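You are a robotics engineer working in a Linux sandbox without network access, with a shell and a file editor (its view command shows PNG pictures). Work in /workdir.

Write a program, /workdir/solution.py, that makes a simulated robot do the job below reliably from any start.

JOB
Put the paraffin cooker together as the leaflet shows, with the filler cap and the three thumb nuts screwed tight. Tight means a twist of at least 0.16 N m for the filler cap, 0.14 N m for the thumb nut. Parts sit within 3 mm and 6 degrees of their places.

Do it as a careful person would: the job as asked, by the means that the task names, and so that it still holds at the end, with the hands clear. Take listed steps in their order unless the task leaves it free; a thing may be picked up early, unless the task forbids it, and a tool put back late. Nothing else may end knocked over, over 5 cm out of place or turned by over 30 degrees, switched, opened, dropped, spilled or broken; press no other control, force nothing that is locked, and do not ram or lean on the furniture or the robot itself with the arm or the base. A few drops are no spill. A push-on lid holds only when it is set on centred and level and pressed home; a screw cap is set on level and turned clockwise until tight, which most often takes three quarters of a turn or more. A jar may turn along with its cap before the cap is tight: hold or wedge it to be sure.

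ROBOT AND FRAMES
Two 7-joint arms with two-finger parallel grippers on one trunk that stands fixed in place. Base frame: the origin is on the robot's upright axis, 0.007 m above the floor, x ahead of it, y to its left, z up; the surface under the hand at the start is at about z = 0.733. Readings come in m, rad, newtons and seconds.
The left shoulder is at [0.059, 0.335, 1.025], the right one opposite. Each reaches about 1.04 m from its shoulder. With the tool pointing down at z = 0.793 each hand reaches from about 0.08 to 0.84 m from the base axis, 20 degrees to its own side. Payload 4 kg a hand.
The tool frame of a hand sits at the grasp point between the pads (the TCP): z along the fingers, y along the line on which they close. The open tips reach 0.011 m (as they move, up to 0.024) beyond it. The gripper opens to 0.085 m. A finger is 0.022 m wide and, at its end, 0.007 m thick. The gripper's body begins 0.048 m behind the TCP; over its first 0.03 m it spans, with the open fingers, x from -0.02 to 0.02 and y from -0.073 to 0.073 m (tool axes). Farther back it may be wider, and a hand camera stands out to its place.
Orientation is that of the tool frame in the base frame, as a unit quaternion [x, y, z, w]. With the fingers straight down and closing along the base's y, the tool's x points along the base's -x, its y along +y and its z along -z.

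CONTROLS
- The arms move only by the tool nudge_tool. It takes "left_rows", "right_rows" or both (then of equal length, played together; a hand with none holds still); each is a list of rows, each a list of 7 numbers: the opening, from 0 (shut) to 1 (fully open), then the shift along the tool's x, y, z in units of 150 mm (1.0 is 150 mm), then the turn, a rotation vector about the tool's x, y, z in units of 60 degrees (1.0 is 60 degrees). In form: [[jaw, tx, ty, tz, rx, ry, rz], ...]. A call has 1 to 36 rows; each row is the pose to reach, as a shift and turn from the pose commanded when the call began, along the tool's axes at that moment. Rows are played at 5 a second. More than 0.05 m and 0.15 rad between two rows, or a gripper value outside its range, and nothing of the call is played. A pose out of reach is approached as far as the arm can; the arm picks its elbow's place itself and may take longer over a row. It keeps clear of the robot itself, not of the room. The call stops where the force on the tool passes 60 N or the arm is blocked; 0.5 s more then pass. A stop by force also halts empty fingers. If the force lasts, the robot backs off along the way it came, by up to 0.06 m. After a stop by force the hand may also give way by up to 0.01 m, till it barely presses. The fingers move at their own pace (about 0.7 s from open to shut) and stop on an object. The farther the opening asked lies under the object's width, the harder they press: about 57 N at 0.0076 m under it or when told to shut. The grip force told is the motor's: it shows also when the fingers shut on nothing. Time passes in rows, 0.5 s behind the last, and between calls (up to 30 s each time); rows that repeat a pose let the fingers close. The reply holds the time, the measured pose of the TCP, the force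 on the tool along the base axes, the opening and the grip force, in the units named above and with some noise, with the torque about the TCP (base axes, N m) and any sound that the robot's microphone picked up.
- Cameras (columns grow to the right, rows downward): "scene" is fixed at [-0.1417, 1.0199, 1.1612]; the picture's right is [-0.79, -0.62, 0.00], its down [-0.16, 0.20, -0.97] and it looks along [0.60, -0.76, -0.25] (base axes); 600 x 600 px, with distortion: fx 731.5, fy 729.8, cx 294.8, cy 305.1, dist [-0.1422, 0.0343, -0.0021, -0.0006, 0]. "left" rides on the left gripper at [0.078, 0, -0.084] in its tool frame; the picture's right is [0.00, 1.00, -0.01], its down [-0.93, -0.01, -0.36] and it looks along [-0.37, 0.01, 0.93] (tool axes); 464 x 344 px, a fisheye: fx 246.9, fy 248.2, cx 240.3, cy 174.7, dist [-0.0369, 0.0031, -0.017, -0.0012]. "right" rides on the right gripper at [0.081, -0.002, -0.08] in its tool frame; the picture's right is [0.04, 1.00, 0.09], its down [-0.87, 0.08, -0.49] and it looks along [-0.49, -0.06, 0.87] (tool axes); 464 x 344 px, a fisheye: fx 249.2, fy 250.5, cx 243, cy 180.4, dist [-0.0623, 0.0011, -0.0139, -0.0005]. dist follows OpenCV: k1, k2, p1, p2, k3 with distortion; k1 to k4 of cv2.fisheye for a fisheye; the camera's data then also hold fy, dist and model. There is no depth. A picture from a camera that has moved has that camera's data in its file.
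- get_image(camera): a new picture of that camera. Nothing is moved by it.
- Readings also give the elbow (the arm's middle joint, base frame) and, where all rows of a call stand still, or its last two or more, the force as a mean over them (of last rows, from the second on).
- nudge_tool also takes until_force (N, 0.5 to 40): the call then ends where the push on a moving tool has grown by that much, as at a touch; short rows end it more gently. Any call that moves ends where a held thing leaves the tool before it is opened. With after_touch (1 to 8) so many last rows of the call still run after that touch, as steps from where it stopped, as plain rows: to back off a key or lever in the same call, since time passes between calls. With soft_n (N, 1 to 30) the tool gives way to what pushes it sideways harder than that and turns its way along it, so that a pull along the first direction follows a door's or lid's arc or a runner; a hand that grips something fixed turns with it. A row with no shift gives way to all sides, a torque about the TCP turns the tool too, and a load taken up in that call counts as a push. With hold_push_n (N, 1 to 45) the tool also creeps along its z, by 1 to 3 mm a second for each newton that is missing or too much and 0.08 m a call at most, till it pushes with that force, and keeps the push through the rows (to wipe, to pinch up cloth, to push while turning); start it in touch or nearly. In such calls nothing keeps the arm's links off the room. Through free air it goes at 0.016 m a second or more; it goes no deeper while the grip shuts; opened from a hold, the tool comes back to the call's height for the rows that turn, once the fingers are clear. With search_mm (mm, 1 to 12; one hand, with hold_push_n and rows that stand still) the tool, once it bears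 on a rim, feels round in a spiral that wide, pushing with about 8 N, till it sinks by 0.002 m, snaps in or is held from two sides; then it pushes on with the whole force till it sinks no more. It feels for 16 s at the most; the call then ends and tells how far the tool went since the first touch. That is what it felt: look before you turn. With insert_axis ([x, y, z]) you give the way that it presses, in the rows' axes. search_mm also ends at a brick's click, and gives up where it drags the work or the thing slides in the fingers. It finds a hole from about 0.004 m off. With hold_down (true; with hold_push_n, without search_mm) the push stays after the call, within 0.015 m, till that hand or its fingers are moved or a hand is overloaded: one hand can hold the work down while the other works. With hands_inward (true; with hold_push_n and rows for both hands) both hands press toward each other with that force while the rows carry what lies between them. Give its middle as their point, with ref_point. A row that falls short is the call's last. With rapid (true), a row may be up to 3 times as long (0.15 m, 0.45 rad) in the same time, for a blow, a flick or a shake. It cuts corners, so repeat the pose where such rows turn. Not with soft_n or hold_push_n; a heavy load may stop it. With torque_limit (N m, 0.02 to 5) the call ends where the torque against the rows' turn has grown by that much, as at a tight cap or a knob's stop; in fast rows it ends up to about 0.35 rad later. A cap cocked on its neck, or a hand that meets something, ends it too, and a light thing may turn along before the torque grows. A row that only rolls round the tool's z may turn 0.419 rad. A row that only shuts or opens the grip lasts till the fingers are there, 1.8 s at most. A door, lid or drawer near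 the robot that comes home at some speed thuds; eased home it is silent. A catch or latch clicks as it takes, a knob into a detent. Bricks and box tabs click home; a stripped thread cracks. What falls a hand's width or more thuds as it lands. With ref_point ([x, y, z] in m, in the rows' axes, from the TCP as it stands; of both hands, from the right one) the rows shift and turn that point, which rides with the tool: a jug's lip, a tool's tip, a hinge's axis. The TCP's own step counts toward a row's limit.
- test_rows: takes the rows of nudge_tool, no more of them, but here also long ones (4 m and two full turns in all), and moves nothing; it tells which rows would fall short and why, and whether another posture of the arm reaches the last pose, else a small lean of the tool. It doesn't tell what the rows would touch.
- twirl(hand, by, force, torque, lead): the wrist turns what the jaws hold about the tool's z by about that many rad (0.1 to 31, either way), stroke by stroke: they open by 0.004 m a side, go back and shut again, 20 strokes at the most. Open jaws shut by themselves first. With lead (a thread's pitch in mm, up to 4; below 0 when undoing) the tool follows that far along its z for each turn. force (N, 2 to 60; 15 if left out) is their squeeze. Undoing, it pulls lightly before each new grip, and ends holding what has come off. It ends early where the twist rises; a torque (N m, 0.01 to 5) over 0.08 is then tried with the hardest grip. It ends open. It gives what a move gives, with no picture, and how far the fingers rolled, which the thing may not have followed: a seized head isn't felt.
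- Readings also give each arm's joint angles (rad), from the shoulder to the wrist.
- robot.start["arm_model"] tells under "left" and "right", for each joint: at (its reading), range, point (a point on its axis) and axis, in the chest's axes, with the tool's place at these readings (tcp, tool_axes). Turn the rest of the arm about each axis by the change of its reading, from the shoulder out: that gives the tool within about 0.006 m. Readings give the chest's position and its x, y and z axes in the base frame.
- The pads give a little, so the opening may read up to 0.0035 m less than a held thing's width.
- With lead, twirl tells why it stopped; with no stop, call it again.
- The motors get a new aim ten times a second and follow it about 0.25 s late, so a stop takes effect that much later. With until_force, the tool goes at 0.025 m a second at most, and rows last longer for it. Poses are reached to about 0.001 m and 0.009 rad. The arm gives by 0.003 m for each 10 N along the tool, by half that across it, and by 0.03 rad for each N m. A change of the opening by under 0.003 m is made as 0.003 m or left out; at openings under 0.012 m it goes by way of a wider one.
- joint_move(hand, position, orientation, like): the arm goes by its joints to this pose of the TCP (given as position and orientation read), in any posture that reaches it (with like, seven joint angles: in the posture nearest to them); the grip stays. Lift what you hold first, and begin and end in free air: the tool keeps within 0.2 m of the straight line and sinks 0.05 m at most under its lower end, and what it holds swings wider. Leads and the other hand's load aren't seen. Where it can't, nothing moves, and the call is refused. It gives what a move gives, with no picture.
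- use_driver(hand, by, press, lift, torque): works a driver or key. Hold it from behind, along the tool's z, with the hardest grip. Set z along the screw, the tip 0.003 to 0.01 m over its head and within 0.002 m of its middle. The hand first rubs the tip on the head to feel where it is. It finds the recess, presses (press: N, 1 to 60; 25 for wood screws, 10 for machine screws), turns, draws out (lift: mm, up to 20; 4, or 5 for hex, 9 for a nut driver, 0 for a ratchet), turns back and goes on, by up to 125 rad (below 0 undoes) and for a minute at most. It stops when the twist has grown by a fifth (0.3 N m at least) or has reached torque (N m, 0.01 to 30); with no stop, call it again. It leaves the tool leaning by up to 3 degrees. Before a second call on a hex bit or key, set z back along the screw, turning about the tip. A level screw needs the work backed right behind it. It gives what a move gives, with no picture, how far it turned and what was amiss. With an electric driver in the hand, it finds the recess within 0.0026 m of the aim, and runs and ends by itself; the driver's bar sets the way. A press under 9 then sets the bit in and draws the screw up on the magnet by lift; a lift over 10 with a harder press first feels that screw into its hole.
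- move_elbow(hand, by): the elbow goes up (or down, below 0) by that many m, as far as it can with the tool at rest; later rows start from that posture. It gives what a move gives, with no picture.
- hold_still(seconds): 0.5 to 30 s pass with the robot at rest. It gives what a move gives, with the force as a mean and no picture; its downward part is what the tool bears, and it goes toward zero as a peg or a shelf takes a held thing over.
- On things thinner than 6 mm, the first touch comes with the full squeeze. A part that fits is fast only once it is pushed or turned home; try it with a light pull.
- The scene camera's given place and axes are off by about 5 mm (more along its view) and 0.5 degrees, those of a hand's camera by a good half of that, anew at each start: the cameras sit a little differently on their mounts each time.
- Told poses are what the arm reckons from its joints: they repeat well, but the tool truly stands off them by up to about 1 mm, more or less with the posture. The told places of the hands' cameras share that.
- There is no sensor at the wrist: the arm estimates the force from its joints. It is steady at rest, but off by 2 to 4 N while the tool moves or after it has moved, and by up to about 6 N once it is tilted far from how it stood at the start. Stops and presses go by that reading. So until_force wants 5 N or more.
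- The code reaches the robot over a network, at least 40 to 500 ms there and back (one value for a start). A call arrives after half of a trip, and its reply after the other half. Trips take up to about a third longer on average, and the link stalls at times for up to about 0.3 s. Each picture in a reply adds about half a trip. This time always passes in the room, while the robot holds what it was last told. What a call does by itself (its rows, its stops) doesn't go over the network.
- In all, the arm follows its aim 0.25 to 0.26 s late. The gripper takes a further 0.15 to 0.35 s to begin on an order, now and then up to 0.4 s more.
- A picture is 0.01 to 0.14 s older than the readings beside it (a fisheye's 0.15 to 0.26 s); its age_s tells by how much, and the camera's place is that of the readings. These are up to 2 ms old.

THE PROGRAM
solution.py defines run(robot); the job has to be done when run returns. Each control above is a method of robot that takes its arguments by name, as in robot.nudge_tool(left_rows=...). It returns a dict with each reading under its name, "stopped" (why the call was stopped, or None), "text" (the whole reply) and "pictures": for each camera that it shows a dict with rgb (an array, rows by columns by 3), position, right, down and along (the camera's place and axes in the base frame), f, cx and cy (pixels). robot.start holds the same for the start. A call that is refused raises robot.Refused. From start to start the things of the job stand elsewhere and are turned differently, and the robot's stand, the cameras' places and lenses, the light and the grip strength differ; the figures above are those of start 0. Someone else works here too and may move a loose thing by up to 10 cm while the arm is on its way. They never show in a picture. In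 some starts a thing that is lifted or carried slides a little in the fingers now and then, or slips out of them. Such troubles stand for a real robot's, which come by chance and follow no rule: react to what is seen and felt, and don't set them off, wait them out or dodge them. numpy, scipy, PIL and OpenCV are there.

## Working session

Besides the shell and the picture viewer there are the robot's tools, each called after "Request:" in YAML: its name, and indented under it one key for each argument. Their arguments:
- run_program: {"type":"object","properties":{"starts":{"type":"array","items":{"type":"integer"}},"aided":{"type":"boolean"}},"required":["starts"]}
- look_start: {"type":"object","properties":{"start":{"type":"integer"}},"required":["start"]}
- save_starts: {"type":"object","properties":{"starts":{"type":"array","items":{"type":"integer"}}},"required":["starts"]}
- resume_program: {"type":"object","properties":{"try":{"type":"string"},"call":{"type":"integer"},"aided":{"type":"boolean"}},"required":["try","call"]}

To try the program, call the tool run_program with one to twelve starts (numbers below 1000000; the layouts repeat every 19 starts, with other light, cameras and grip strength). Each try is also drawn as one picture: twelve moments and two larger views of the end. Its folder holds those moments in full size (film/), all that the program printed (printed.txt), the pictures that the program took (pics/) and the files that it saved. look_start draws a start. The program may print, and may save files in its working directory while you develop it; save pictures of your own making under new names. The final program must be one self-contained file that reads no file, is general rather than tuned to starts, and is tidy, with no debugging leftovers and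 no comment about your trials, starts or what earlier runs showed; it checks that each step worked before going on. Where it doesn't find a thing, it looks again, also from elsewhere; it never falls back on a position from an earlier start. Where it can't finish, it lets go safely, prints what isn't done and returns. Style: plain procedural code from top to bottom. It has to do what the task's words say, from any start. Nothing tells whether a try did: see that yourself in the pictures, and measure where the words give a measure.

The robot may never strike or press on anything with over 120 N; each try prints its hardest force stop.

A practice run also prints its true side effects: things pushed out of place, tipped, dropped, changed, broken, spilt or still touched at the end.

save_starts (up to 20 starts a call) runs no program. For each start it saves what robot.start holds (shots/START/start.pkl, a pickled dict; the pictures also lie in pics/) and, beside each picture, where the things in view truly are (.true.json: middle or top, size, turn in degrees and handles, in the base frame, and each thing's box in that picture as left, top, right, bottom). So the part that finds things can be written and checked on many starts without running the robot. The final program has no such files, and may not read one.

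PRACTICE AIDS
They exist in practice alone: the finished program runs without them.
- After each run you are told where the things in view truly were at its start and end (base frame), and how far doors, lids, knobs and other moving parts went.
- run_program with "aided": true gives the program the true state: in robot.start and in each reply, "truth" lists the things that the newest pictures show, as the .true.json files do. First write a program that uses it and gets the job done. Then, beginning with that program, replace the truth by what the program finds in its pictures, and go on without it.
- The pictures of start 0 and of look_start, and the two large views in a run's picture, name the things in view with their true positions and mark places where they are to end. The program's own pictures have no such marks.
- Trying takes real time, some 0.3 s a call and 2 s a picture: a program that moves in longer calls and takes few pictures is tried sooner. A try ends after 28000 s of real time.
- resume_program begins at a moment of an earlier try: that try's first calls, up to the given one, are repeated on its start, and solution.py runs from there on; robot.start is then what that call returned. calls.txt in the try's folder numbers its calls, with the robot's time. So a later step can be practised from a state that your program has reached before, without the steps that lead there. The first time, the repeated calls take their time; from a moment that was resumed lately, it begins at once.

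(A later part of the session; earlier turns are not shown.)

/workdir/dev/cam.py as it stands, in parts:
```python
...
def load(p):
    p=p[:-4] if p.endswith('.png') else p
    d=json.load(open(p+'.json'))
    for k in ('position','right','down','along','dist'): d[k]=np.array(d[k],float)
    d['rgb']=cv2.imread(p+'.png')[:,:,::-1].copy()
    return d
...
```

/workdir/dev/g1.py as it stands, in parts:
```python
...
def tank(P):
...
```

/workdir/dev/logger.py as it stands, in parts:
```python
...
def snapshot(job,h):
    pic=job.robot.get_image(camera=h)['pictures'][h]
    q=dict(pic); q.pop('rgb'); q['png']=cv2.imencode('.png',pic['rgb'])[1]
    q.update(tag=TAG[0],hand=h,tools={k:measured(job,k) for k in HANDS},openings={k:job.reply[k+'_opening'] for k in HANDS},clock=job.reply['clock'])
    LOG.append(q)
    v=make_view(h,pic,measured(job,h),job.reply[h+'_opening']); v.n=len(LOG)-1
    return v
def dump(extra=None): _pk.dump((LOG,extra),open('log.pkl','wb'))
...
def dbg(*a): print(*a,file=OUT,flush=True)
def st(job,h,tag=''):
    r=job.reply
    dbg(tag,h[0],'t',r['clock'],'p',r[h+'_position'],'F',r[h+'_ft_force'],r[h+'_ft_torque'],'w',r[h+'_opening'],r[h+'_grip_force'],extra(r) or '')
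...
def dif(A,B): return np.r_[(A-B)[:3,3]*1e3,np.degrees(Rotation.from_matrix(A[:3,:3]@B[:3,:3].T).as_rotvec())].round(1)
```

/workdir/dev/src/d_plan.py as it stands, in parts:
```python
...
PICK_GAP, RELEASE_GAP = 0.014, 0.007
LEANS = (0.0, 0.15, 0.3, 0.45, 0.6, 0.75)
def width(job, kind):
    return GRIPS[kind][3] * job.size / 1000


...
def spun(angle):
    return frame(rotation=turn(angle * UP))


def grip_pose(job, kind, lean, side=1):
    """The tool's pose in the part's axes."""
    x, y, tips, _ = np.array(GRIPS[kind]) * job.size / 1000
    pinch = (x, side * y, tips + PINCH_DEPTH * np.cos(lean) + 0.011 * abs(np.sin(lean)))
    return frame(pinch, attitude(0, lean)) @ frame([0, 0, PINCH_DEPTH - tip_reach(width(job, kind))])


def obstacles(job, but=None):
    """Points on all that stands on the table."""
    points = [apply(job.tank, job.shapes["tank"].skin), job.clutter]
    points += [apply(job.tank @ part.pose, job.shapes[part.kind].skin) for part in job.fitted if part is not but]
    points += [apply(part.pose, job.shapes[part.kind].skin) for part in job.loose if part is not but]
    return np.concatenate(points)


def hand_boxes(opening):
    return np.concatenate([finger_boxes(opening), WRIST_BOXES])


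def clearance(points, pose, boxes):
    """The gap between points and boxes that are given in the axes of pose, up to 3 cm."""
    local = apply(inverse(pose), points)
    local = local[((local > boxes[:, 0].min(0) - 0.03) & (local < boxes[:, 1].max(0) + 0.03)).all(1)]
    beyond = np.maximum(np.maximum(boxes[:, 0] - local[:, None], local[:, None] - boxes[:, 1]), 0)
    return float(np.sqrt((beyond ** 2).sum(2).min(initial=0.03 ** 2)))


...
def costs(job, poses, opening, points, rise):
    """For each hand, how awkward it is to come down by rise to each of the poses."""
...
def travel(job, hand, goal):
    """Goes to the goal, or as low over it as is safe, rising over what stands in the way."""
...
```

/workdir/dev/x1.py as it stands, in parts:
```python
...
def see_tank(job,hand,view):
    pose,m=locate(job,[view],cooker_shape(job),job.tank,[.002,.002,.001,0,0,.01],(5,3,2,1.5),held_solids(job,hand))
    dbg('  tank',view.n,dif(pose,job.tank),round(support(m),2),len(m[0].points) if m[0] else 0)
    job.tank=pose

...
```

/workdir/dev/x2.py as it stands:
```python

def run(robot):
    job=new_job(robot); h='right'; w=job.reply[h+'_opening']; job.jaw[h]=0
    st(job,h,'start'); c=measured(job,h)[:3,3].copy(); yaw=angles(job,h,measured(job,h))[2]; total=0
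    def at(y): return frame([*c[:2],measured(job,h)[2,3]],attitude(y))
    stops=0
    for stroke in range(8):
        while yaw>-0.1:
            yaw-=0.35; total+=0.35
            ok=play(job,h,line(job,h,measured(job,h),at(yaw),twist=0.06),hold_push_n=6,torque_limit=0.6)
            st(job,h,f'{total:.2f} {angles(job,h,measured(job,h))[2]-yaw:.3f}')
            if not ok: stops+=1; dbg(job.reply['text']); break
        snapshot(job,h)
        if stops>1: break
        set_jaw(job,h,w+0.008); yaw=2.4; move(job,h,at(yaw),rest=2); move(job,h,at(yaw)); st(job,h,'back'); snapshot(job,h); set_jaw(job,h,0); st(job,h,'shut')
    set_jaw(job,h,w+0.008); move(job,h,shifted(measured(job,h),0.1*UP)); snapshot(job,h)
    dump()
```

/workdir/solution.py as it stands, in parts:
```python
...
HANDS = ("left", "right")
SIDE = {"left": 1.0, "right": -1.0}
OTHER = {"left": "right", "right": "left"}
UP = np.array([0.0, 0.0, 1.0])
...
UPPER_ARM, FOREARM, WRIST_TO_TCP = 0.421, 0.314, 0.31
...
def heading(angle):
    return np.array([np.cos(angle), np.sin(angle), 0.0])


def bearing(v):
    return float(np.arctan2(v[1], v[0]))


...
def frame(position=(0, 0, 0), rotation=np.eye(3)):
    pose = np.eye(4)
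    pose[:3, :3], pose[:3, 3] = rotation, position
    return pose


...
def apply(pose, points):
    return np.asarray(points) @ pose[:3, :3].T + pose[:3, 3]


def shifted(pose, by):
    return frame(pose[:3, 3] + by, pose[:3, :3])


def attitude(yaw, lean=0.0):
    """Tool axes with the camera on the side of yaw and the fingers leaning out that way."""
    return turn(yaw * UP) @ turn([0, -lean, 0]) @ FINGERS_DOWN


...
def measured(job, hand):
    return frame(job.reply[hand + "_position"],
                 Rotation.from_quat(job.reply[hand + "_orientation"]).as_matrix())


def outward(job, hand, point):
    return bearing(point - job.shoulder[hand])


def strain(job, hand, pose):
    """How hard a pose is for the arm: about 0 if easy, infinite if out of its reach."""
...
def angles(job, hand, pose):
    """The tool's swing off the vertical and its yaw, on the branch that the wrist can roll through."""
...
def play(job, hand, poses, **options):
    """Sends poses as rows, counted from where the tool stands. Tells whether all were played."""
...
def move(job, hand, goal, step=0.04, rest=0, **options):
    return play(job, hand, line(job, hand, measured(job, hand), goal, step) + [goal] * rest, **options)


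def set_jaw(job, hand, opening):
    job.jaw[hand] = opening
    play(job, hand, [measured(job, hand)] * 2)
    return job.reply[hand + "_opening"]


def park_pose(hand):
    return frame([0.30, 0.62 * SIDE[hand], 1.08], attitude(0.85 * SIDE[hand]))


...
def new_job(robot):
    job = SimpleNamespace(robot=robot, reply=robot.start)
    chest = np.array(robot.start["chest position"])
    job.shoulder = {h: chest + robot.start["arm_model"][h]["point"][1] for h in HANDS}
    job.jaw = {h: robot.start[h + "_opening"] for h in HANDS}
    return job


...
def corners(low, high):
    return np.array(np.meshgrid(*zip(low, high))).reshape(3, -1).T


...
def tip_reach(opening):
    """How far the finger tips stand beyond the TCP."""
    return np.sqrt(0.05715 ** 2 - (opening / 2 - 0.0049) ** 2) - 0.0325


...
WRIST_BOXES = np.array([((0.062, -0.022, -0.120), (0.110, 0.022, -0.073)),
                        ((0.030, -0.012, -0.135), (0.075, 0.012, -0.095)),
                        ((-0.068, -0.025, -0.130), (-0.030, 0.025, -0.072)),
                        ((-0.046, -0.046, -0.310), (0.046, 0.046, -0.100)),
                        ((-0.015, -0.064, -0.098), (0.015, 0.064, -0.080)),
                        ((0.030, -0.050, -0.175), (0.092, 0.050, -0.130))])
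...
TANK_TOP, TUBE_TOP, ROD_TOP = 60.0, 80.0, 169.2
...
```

```bash
cd /workdir; d=$(ls -d runs/* | tail -1); echo $d; cut -c1-420 $d/dbg.txt
```

```text
runs/008_start1
start r t 91.2 p [0.5693, 0.0177, 0.8415] F [-3.1, -2.0, 14.7] [-0.17, 0.16, 0.06] w 0.0285 56.5 {'arm_model': {'left': {'at': [0.14608, 0.36181, -0.56339, 1.2528, 0.19024, 1.57917, 2.46336], 'range': [[-3.05433, 3.05433], [-2.19911, 2.19911], [-3.05433, 3.05433], [0.03491, 2.53073], [-3.05433, 3.05433], [-2.04204, 2.04204], [-3.05433, 3.05433]], 'point': [[0.06, 0.33, -0.1284], [0.0608, 0.3353, 0.0], [0.1354, 0.3308
0.35 0.004 r t 93.0 p [0.5691, 0.018, 0.8413] F [-0.3, -0.4, 4.6] [0.21, -0.02, 0.17] w 0.0285 56.4 
0.70 -0.001 r t 94.9 p [0.5692, 0.0179, 0.8412] F [0.8, 0.3, 5.6] [-0.06, 0.18, 0.11] w 0.0285 56.6 
1.05 0.006 r t 96.7 p [0.5693, 0.0182, 0.841] F [-0.1, -1.4, 6.4] [0.18, 0.02, 0.13] w 0.0285 56.8 
back r t 104.8 p [0.5696, 0.0174, 0.8368] F [0.8, -0.2, -1.3] [-0.2, 0.11, 0.09] w 0.0371 0.1 
shut r t 106.4 p [0.5693, 0.0171, 0.837] F [0.1, -1.1, -0.8] [-0.24, 0.08, 0.08] w 0.0285 56.6 
1.40 0.005 r t 108.3 p [0.5703, 0.0182, 0.8369] F [0.6, -1.9, 7.0] [0.03, 0.43, 0.12] w 0.0285 56.8 
1.75 -0.005 r t 110.1 p [0.5704, 0.0185, 0.8368] F [2.3, -0.1, 5.3] [-0.24, 0.17, 0.03] w 0.0285 56.9 
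2.10 -0.000 r t 111.9 p [0.5699, 0.0184, 0.8366] F [2.7, 1.0, 5.0] [-0.1, 0.05, 0.11] w 0.0285 56.9 
2.45 0.002 r t 113.8 p [0.5686, 0.0178, 0.8364] F [0.0, -0.4, 8.3] [-0.14, -0.29, 0.1] w 0.0285 56.4 
2.80 0.004 r t 115.6 p [0.5693, 0.0169, 0.8363] F [1.2, -0.5, 6.0] [-0.16, 0.16, 0.03] w 0.0285 56.3 
3.15 -0.001 r t 117.4 p [0.5694, 0.0165, 0.8361] F [1.4, -2.9, 4.6] [-0.26, -0.25, 0.31] w 0.0285 57.4 
3.50 0.000 r t 119.3 p [0.569, 0.0174, 0.8359] F [-0.3, -3.1, 8.2] [-0.23, 0.16, 0.2] w 0.0285 56.6 
3.85 -0.005 r t 121.1 p [0.5685, 0.0174, 0.8357] F [1.8, -1.7, 4.5] [-0.31, 0.26, 0.06] w 0.0285 56.4 
back r t 129.4 p [0.5699, 0.0167, 0.8337] F [0.0, 0.5, 5.5] [-0.45, 0.23, 0.12] w 0.0371 0.6 
shut r t 131.2 p [0.5707, 0.0167, 0.8346] F [0.0, -0.4, 5.9] [0.04, 0.07, 0.0] w 0.0289 56.5 
4.20 0.000 r t 133.0 p [0.5698, 0.016, 0.8346] F [1.7, -0.2, 5.7] [-0.5, 0.24, 0.19] w 0.0289 56.5 
4.55 0.002 r t 134.8 p [0.5689, 0.0179, 0.8343] F [1.8, -1.2, 6.6] [-0.25, 0.4, 0.1] w 0.0289 57.1 
4.90 0.003 r t 136.7 p [0.569, 0.0183, 0.8343] F [-0.3, -1.5, 6.5] [-0.09, 0.24, 0.23] w 0.0289 56.8 
5.25 -0.003 r t 138.5 p [0.5694, 0.0177, 0.8343] F [-0.7, -1.4, 3.5] [-0.25, 0.08, 0.23] w 0.0289 57.0 
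5.60 0.001 r t 140.3 p [0.569, 0.0177, 0.8343] F [-0.6, -0.9, 6.3] [-0.13, -0.01, 0.12] w 0.0289 56.7 
5.95 -0.003 r t 142.2 p [0.5693, 0.0189, 0.8344] F [0.5, 0.9, 4.9] [-0.24, 0.29, 0.37] w 0.0289 56.6 
6.30 0.000 r t 144.0 p [0.57, 0.018, 0.8345] F [0.7, 2.5, 7.4] [-0.39, -0.12, 0.26] w 0.0289 57.0 
6.65 0.003 r t 145.8 p [0.5691, 0.0181, 0.8344] F [1.2, 0.2, 5.2] [0.35, 0.14, 0.18] w 0.0289 56.7 
back r t 154.6 p [0.5685, 0.0181, 0.8335] F [0.2, -1.7, 5.3] [0.11, 0.35, -0.03] w 0.0367 0.9 
shut r t 157.1 p [0.5691, 0.0188, 0.8345] F [-0.5, -0.7, 6.7] [-0.13, -0.02, 0.06] w 0.0 46.8 
7.00 0.312 r t 158.3 p [0.569, 0.0189, 0.8345] F [1.4, -1.8, 2.1] [-0.02, 0.03, 0.02] w 0.0 47.4 {'stopped': 'stopped in row 3 (right hand): the held thing left the tool; the commanded pose is now the measured one', 'stopped in row 3 (right hand)': 'the held thing left the tool; the commanded pose is now the measured one'}
clock: 158.3
left_position: [0.2985, 0.619, 1.0823]
left_orientation: [0.911, 0.411, 0.003, -0.001]
left_ft_force: [0.9, -0.7, -1.5]
left_ft_torque: [0.03, 0.2, -0.05]
left_opening: 0.0203
left_grip_force: 0.0
left_joint angles: [-1.269, 0.178, -0.464, 1.566, 0.08, 1.41, -0.051]
left_elbow: [0.0749, 0.4, 1.439]
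right_position: [0.569, 0.0189, 0.8345]
right_orientation: [0.38, 0.925, 0.001, 0.0]
right_ft_force: [1.4, -1.8, 2.1]
right_ft_torque: [-0.02, 0.03, 0.02]
right_opening: 0.0
right_grip_force: 47.4
right_joint angles: [0.414, 0.96, -0.421, 1.094, 0.374, 1.155, 1.541]
right_elbow: [0.3769, -0.198, 1.268]
right joints allow a turn about the tool's z of: [5.236, -1.745]
chest position: [0.0001, 0.0001, 1.0249]
chest axes: [[1.0, 0.0, 0.0], [0.0, 1.0, 0.0], [0.0, 0.0, 1.0]]
stopped in row 3 (right hand): the held thing left the tool; the commanded pose is now the measured one
back r t 162.2 p [0.5692, 0.0172, 0.8353] F [-0.3, 1.6, 1.7] [-0.11, -0.02, 0.05] w 0.0367 0.1 
shut r t 163.9 p [0.5693, 0.0172, 0.8348] F [-0.8, -1.1, 6.3] [-0.26, -0.04, -0.09] w 0.0 45.9 
7.35 -0.002 r t 165.9 p [0.569, 0.0179, 0.8346] F [0.1, -1.5, 7.1] [-0.01, 0.09, 0.03] w 0.0 45.6 
7.70 0.002 r t 167.9 p [0.5707, 0.0182, 0.8343] F [1.3, -0.7, 6.5] [0.03, 0.03, 0.07] w 0.0 46.6 
8.05 -0.005 r t 169.8 p [0.5698, 0.017, 0.8346] F [3.1, -2.3, 7.0] [0.1, 0.25, 0.14] w 0.0 46.6 
8.40 -0.001 r t 171.6 p [0.5685, 0.0182, 0.8345] F [1.0, 0.0, 4.7] [-0.24, 0.09, 0.16] w 0.0 46.8 
8.75 0.006 r t 173.4 p [0.5693, 0.018, 0.8346] F [-0.3, 0.9, 6.2] [-0.14, -0.22, 0.04] w 0.0 46.5 
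9.10 -0.001 r t 175.6 p [0.5697, 0.0179, 0.8346] F [0.7, -1.0, 5.5] [0.37, -0.39, 0.14] w 0.0 47.1 
9.45 -0.002 r t 177.4 p [0.5693, 0.0169, 0.8347] F [1.0, -1.3, 6.5] [0.0, 0.0, 0.02] w 0.0 46.8 
9.80 0.008 r t 179.2 p [0.5693, 0.0179, 0.8346] F [1.3, -0.1, 4.5] [-0.16, -0.06, 0.09] w 0.0 46.6 
back r t 187.7 p [0.5681, 0.0186, 0.8335] F [-2.5, 1.1, 6.1] [-0.07, -0.19, 0.1] w 0.0371 0.0 
shut r t 189.9 p [0.57, 0.0176, 0.8348] F [1.3, 0.2, 8.1] [-0.06, 0.15, 0.03] w 0.0 46.8 
10.15 0.251 r t 191.2 p [0.5685, 0.0173, 0.8344] F [0.5, -1.2, 1.6] [0.02, 0.12, -0.05] w 0.0 44.9 {'stopped': 'stopped in row 4 (right hand): the held thing left the tool; the commanded pose is now the measured one', 'stopped in row 4 (right hand)': 'the held thing left the tool; the commanded pose is now the measured one'}
clock: 191.2
left_position: [0.2985, 0.619, 1.0823]
left_orientation: [0.911, 0.412, 0.003, -0.001]
left_ft_force: [0.6, 0.0, -2.1]
left_ft_torque: [-0.06, 0.14, 0.06]
left_opening: 0.0203
left_grip_force: 0.0
left_joint angles: [-1.267, 0.176, -0.464, 1.566, 0.079, 1.41, -0.051]
left_elbow: [0.0761, 0.3999, 1.439]
right_position: [0.5685, 0.0173, 0.8344]
right_orientation: [0.408, 0.913, -0.003, -0.003]
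right_ft_force: [0.5, -1.2, 1.6]
right_ft_torque: [0.02, 0.12, -0.05]
right_opening: 0.0
right_grip_force: 44.9
right_joint angles: [0.412, 0.965, -0.426, 1.084, 0.374, 1.173, 1.484]
right_elbow: [0.378, -0.1981, 1.2659]
right joints allow a turn about the tool's z of: [5.236, -1.745]
chest position: [0.0001, 0.0001, 1.0249]
chest axes: [[1.0, 0.0, 0.0], [0.0, 1.0, 0.0], [0.0, 0.0, 1.0]]
stopped in row 4 (right hand): the held thing left the tool; the commanded pose is now the measured one
```

```bash
cd /workdir/dev; cat >> src/d_plan.py <<'E'


def hand_points(job, hand, pose):
    """Points on the hand and along the forearm."""
    points = np.concatenate([corners(*box) for box in (*WRIST_BOXES, ((-0.02, -0.04, -0.04), (0.02, 0.04, 0.02)))])
    points = apply(pose, np.concatenate([points, (points[::2] + points[1::2]) / 2]))
    wrist = apply(pose, [0, 0, -WRIST_TO_TCP])
    return np.concatenate([points, np.linspace(wrist, (wrist + job.shoulder[hand]) / 2 + 0.2 * UP, 6)])


def plan_stroke(job, hand, part):
    """The longest clockwise run of grips that the hand can turn a fitted part through."""
    points, best = obstacles(job, part), []
    for lean in LEANS:
        first = outward(job, hand, (job.tank @ part.pose)[:3, 3]) - bearing((job.tank @ part.pose)[:3, 0])
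        grips = [spun(first + spin) @ grip_pose(job, part.kind, lean) for spin in np.arange(2.3, -2.3, -0.1)]
        cost = costs(job, job.tank @ part.pose @ grips, width(job, part.kind) + PICK_GAP, points, 0.02)
        cost = cost[HANDS.index(hand)]
        for count in range(22, int(1.2 * len(best)) + 2, -1):
            sums = np.convolve(np.where(cost < 3.5, cost, 1e6), np.ones(count), "valid")
            if sums.min() < 1e6:
                best = grips[sums.argmin():][:count]
                break
    return best


def plan_hold(job, hand, sweep):
    """Where the hand can press on the tank, well away from the other hand's sweep, and its cost."""
    poses = [frame(apply(job.tank, job.size * (0.083 * heading(angle) + TANK_TOP / 1000 * UP)),
                   attitude(angle + bearing(job.tank[:3, 0]) + np.pi + aslant, lean))
             @ frame([0.011, 0, -tip_reach(0)])
             for angle in np.radians(range(0, 360, 15)) for aslant in np.linspace(-1.4, 1.4, 9)
             for lean in (0.35, 0.55, 0.75)]
    points, boxes = obstacles(job), hand_boxes(0)
    other = np.concatenate([hand_points(job, OTHER[hand], pose) for pose in sweep])
    best = np.inf, None
    for pose in poses:
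        cost = strain(job, hand, pose) + strain(job, hand, shifted(pose, 0.14 * UP))
        if cost < best[0]:
            apart = clearance(other, pose, boxes, 0.12)
            gap = min(clearance(points, shifted(pose, up * UP), boxes) for up in (0.015, 0.045, 0.075, 0.105))
            cost += 0.01 / gap + 0.15 / apart if gap > 0.004 and apart > 0.03 else np.inf
            if cost < best[0]:
                best = cost, pose
    return best


def plan_screwing(job, part):
    """The hand that turns, its grips, and the pose in which the other hand holds the tank."""
    plans = []
    for hand in HANDS:
        grips = plan_stroke(job, hand, part)
        if grips:
            cost, hold = plan_hold(job, OTHER[hand], job.tank @ part.pose @ (grips[::3] + grips[-1:]))
            plans.append((cost + 40 / len(grips), hand, grips, hold))
    return min(plans, key=lambda plan: plan[0])
E
python - <<'E'
p='/workdir/dev/src/d_plan.py'; s=open(p).read()
s=s.replace('''def clearance(points, pose, boxes):
    """The gap between points and boxes that are given in the axes of pose, up to 3 cm."""''','''def clearance(points, pose, boxes, most=0.03):
    """The gap between points and boxes that are given in the axes of pose."""''')
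s=s.replace("min(0) - 0.03) & (local < boxes[:, 1].max(0) + 0.03)","min(0) - most) & (local < boxes[:, 1].max(0) + most)").replace("initial=0.03 ** 2","initial=most ** 2")
open(p,'w').write(s)
E
cat > state.py <<'E'
import sys,pickle,base64,zlib
L,ex=pickle.load(open(f'/workdir/runs/{sys.argv[1]}/log.pkl','rb'))
print('import base64,zlib\nSTATE=_pk.loads(zlib.decompress(base64.b64decode(%r)))'%base64.b64encode(zlib.compress(pickle.dumps(ex))))
E
sed -n '/^def held_solids/,/^def see_held/p' x1.py | head -n -1 > x2.py
cat >> x2.py <<'E'
def screw(job,part,lead,limit,fine):
    t0=_tm.time()
    cost,h,grips,hold=plan_screwing(job,part); o=OTHER[h]; w=width(job,part.kind)
    dbg('==',part.kind,h,cost,len(grips),angles(job,h,job.tank@part.pose@grips[0]),angles(job,o,hold),hold[:3,3],_tm.time()-t0)
    travel(job,h,park_pose(h))
    job.jaw[o]=0; travel(job,o,shifted(hold,0.02*UP)); st(job,o,'over')
    move(job,o,shifted(hold,-0.006*UP),step=0.005,until_force=7); st(job,o,'touch'); dbg(dif(measured(job,o),hold))
    move(job,o,shifted(measured(job,o),-0.004*UP),step=0.002,rest=2); st(job,o,'press')
    job.jaw[h]=w+0.01
    travel(job,h,shifted(job.tank@part.pose@grips[len(grips)//2],0.02*UP)); see_tank(job,h,snapshot(job,h))
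    move(job,h,job.tank@part.pose@grips[len(grips)//2],step=0.005,until_force=8); st(job,h,'down')
    at=len(grips)//2; total=0; stops=0
    for stroke in range(12):
        play(job,h,[job.tank@part.pose@g for g in grips[at::-1]]); move(job,h,job.tank@part.pose@grips[0]); st(job,h,'back')
        see_tank(job,h,snapshot(job,h))
        set_jaw(job,h,0); st(job,h,'shut')
        at=0
        while at<len(grips)-1:
            P=[]
            for g in grips[at+1:at+1+fine]:
                part.pose=shifted(part.pose,-lead*0.1/6.283*UP*(part.pose[2,3]>part.floor)); P.append(shifted(job.tank@part.pose@g,-0.0001*UP)); at+=1; total+=0.1
            ok=play(job,h,P,torque_limit=limit); st(job,h,f'{total:.1f} {dif(measured(job,h),P[-1])[[2,5]]}')
            if not ok: stops+=1; break
        st(job,o,'holder')
        set_jaw(job,h,w+0.008)
        if stops>1 or total>part.most: break
    travel(job,h,shifted(measured(job,h),0.05*UP)); snapshot(job,h); travel(job,h,park_pose(h)); travel(job,o,park_pose(o))
def run(robot):
    job=new_job(robot); vars(job).update(STATE)
    try:
        for i,part in enumerate([p for p in job.fitted if p.kind=='nut']):
            part.floor=part.pose[2,3]; part.pose=shifted(part.pose,0.0065*UP); part.most=20
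            screw(job,part,0.002,(3,0.6,0.4)[i],(4,7,21)[i])
    finally: dump()
E
(cat src/*.py logger.py; python state.py 007_start1; cat x2.py) > ../solution.py; cat > t.py <<'E'
import os; os.chdir('/tmp')
exec(open('/workdir/solution.py').read())
job=SimpleNamespace(**STATE); job.shoulder={h:np.array([0.06,0.335*SIDE[h],1.025]) for h in HANDS}
for part in job.fitted:
    if part.kind=='nut':
        t0=_tm.time();cost,h,grips,hold=plan_screwing(job,part); o=OTHER[h]
        print(h,cost,len(grips),angles(job,h,job.tank@part.pose@grips[0]),angles(job,o,hold),hold[:3,3],(job.tank@part.pose)[:3,3],_tm.time()-t0)
E
python t.py
```

```text
Traceback (most recent call last):
  File "/workdir/dev/t.py", line 6, in <module>
    t0=_tm.time();cost,h,grips,hold=plan_screwing(job,part); o=OTHER[h]
                                    ~~~~~~~~~~~~~^^^^^^^^^^
  File "<string>", line 672, in plan_screwing
  File "<string>", line 633, in plan_stroke
  File "<string>", line 546, in obstacles
AttributeError: 'types.SimpleNamespace' object has no attribute 'shapes'
```

```bash
cd /workdir/dev; sed -i 's/^def screw(job/STATE.update(shapes=make_shapes(STATE["size"]),clutter=np.zeros((0,3)))\ndef screw(job/' x2.py; (cat src/*.py logger.py; python state.py 007_start1; cat x2.py) > ../solution.py; python t.py
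```

```text
Traceback (most recent call last):
  File "/workdir/dev/t.py", line 7, in <module>
    print(h,cost,len(grips),angles(job,h,job.tank@part.pose@grips[0]),angles(job,o,hold),hold[:3,3],(job.tank@part.pose)[:3,3],_tm.time()-t0)
                                                                      ~~~~~~^^^^^^^^^^^^
  File "<string>", line 95, in angles
TypeError: 'NoneType' object is not subscriptable
```

```bash
cd /workdir/dev; cat > t2.py <<'E'
import os; os.chdir('/tmp')
exec(open('/workdir/solution.py').read())
job=SimpleNamespace(**STATE); job.shoulder={h:np.array([0.06,0.335*SIDE[h],1.025]) for h in HANDS}
points,boxes=obstacles(job),hand_boxes(0)
for part in job.fitted:
  if part.kind=='nut':
    for h in HANDS:
        grips=plan_stroke(job,h,part); o=OTHER[h]; print(h,len(grips),(job.tank@part.pose)[:3,3],angles(job,h,job.tank@part.pose@grips[0]))
for lean in (.35,.55,.75,.9):
  for r in (0.083,0.093):
    print(lean,r,[round(1e3*min(clearance(points, shifted(pose, up * UP), boxes) for up in (0.015, 0.045, 0.075, 0.105))) for angle in np.radians(range(0,121,10)) for pose in [frame(apply(job.tank, job.size * (r * heading(angle) + TANK_TOP / 1000 * UP)),attitude(angle + bearing(job.tank[:3, 0]) + np.pi, lean))@ frame([0.011, 0, -tip_reach(0)])]])
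E
python t2.py
```

```text
left 22 [ 0.4862 -0.0027  0.9082] [-0.0008 -0.001   0.4299]
right 22 [ 0.4862 -0.0027  0.9082] [-0.0008 -0.001   1.7623]
left 22 [ 0.5242 -0.1502  0.9084] [-0.0008 -0.001   0.1924]
right 22 [ 0.5242 -0.1502  0.9084] [-0.0008 -0.001   1.4789]
left 22 [ 0.6329 -0.0435  0.9084] [ 0.0598 -0.1382  0.4162]
right 22 [ 0.6329 -0.0435  0.9084] [-0.0008 -0.001   1.5706]
0.35 0.083 [0, 0, 0, 0, 0, 0, 0, 0, 0, 0, 0, 0, 0]
0.35 0.093 [0, 0, 0, 0, 0, 0, 0, 0, 0, 0, 0, 0, 0]
0.55 0.083 [0, 0, 0, 0, 0, 0, 0, 0, 0, 0, 0, 0, 0]
0.55 0.093 [0, 0, 0, 0, 0, 0, 0, 0, 0, 0, 0, 0, 0]
0.75 0.083 [0, 0, 0, 0, 0, 0, 0, 0, 0, 0, 0, 0, 0]
0.75 0.093 [0, 0, 1, 1, 1, 0, 0, 0, 1, 1, 1, 0, 0]
0.9 0.083 [0, 0, 0, 0, 0, 0, 0, 0, 0, 0, 0, 0, 0]
0.9 0.093 [0, 0, 4, 4, 4, 0, 0, 0, 4, 4, 4, 0, 0]
```

```bash
cd /workdir/dev; python - <<'E'
p='/workdir/dev/src/d_plan.py'; s=open(p).read()
a=s.index('def plan_hold'); b=s.index('def plan_screwing')
s=s[:a]+'''def beside_tank(job, pose, share=1.0):
    """The pose drawn out from under what overhangs the tank."""
    return shifted(pose, share * (0.06 * heading(bearing((pose - job.tank)[:3, 3])) + 0.03 * UP) + 0.012 * UP)


def plan_hold(job, hand, sweep):
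    """Where the hand can press on the tank, well away from the other hand's sweep, and its cost."""
    poses = [job.tank @ spun(angle) @ frame(job.size * np.array([0.09, 0, TANK_TOP / 1000]),
                                            attitude(np.pi + aslant, lean)) @ frame([0.011, 0, -tip_reach(0)])
             for angle in np.radians(range(0, 360, 15)) for aslant in np.linspace(-1.6, 1.6, 9)
             for lean in (0.45, 0.65, 0.85)]
    points, boxes = obstacles(job), hand_boxes(0)
    other = np.concatenate([hand_points(job, OTHER[hand], pose) for pose in sweep])
    best = np.inf, None
    for pose in poses:
        cost = strain(job, hand, pose) + strain(job, hand, shifted(beside_tank(job, pose), 0.1 * UP))
        if cost < best[0]:
            apart = clearance(other, pose, boxes, 0.12)
            gap = min(clearance(points, beside_tank(job, pose, share), boxes) for share in (0, 0.5, 1))
            cost += 0.01 / gap + 0.15 / apart if gap > 0.004 and apart > 0.03 else np.inf
            if cost < best[0]:
                best = cost, pose
    return best


'''+s[b:]
open(p,'w').write(s)
E
sed -i 's/travel(job,o,shifted(hold,0.02\*UP));/travel(job,o,beside_tank(job,hold)); move(job,o,beside_tank(job,hold)); move(job,o,beside_tank(job,hold,0),step=0.015);/; s/travel(job,o,park_pose(o))/move(job,o,beside_tank(job,hold,0)); move(job,o,beside_tank(job,hold),step=0.015); travel(job,o,park_pose(o))/' x2.py;  (cat src/*.py logger.py; python state.py 007_start1; cat x2.py) > ../solution.py; python t.py
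```

```text
left 5.303765759900487 22 [-0.0008 -0.001   0.4299] [0.8436 0.0959 1.6851] [ 0.5942 -0.1565  0.8353] [ 0.4862 -0.0027  0.9082] 2.1027042865753174
right 4.982716310458742 22 [-0.0008 -0.001   1.4789] [-0.824  -0.2129 -1.319 ] [0.5222 0.0341 0.835 ] [ 0.5242 -0.1502  0.9084] 2.1178605556488037
right 4.156828881732217 22 [-0.0008 -0.001   1.5706] [-0.0088 -0.8509 -0.0093] [ 0.445  -0.0646  0.835 ] [ 0.6329 -0.0435  0.9084] 2.071460247039795
```

Request:
resume_program:
  try: "007_start1"
  call: 435

```text
start 1: the program crashed; ended at 1249 s after 266 calls; force stops 0; side effects: none; picture: runs/009_start1/film.png
truly, at the start (base frame, m): paraffin cooker tank middle [0.543, -0.066, 0.836], turned 163.0 degrees; wick middle [0.306, -0.111, 0.77], turned 169.0 degrees; wick middle [0.38, -0.145, 0.77], turned 2.0 degrees; wick middle [0.544, -0.349, 0.77], turned 155.0 degrees; wick middle [0.298, -0.198, 0.77], turned -21.0 degrees; wick middle [0.459, -0.517, 0.77], turned 67.0 degrees; wick middle [0.506, -0.567, 0.77], turned -135.0 degrees; narrow burner sleeve middle [0.459, -0.298, 0.791], turned -68.0 degrees; wide burner sleeve middle [0.629, -0.561, 0.791], turned -24.0 degrees; cooker chimney middle [0.706, -0.343, 0.792], turned 88.0 degrees; flame spreader middle [0.461, -0.392, 0.762], turned 23.0 degrees; pot stand middle [0.698, 0.188, 0.764], turned 153.0 degrees; spacer middle [0.363, 0.235, 0.806], turned 63.0 degrees; spacer middle [0.362, 0.194, 0.806], turned 125.0 degrees; spacer middle [0.374, 0.149, 0.806], turned -169.0 degrees; filler cap middle [0.643, -0.452, 0.757], turned 58.0 degrees
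truly, at the end (base frame, m): paraffin cooker tank middle [0.582, -0.062, 0.836], turned 165.0 degrees; wick middle [0.545, -0.052, 0.834], turned -154.0 degrees; wick middle [0.554, -0.089, 0.834], turned 6.0 degrees; wick middle [0.572, -0.025, 0.834], turned 15.0 degrees; wick middle [0.591, -0.099, 0.834], turned 133.0 degrees; narrow burner sleeve middle [0.582, -0.062, 0.852], turned -53.0 degrees; wide burner sleeve middle [0.581, -0.063, 0.852], turned -17.0 degrees; cooker chimney middle [0.581, -0.061, 0.853], turned 141.0 degrees; flame spreader middle [0.582, -0.062, 0.898], turned 67.0 degrees; pot stand middle [0.582, -0.065, 0.914], turned 165.0 degrees; spacer middle [0.559, -0.147, 0.855], turned 47.0 degrees; spacer middle [0.52, 0.0, 0.855], turned 140.0 degrees; spacer middle [0.668, -0.04, 0.855], turned 157.0 degrees; filler cap middle [0.605, 0.021, 0.822], turned 52.0 degrees; thumb nut middle [0.559, -0.147, 0.921], turned 140.0 degrees; thumb nut middle [0.667, -0.04, 0.922], turned -125.0 degrees
Traceback (most recent call last):
  File "solution.py", line 749, in run
    screw(job,part,0.002,(3,0.6,0.4)[i],(4,7,21)[i])
    ~~~~~^^^^^^^^^^^^^^^^^^^^^^^^^^^^^^^^^^^^^^^^^^^
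  File "solution.py", line 730, in screw
    play(job,h,[job.tank@part.pose@g for g in grips[at::-1]]); move(job,h,job.tank@part.pose@grips[0]); st(job,h,'back')
    ~~~~^^^^^^^^^^^^^^^^^^^^^^^^^^^^^^^^^^^^^^^^^^^^^^^^^^^^^
  File "solution.py", line 122, in play
    job.reply = job.robot.nudge_tool(**{hand + "_rows": np.round(rows, 6).tolist()}, **options)
                ~~~~~~~~~~~~~~~~~~~~^^^^^^^^^^^^^^^^^^^^^^^^^^^^^^^^^^^^^^^^^^^^^^^^^^^^^^^^^^^
Refused: row 1 steps farther than a row can; nothing moved
```

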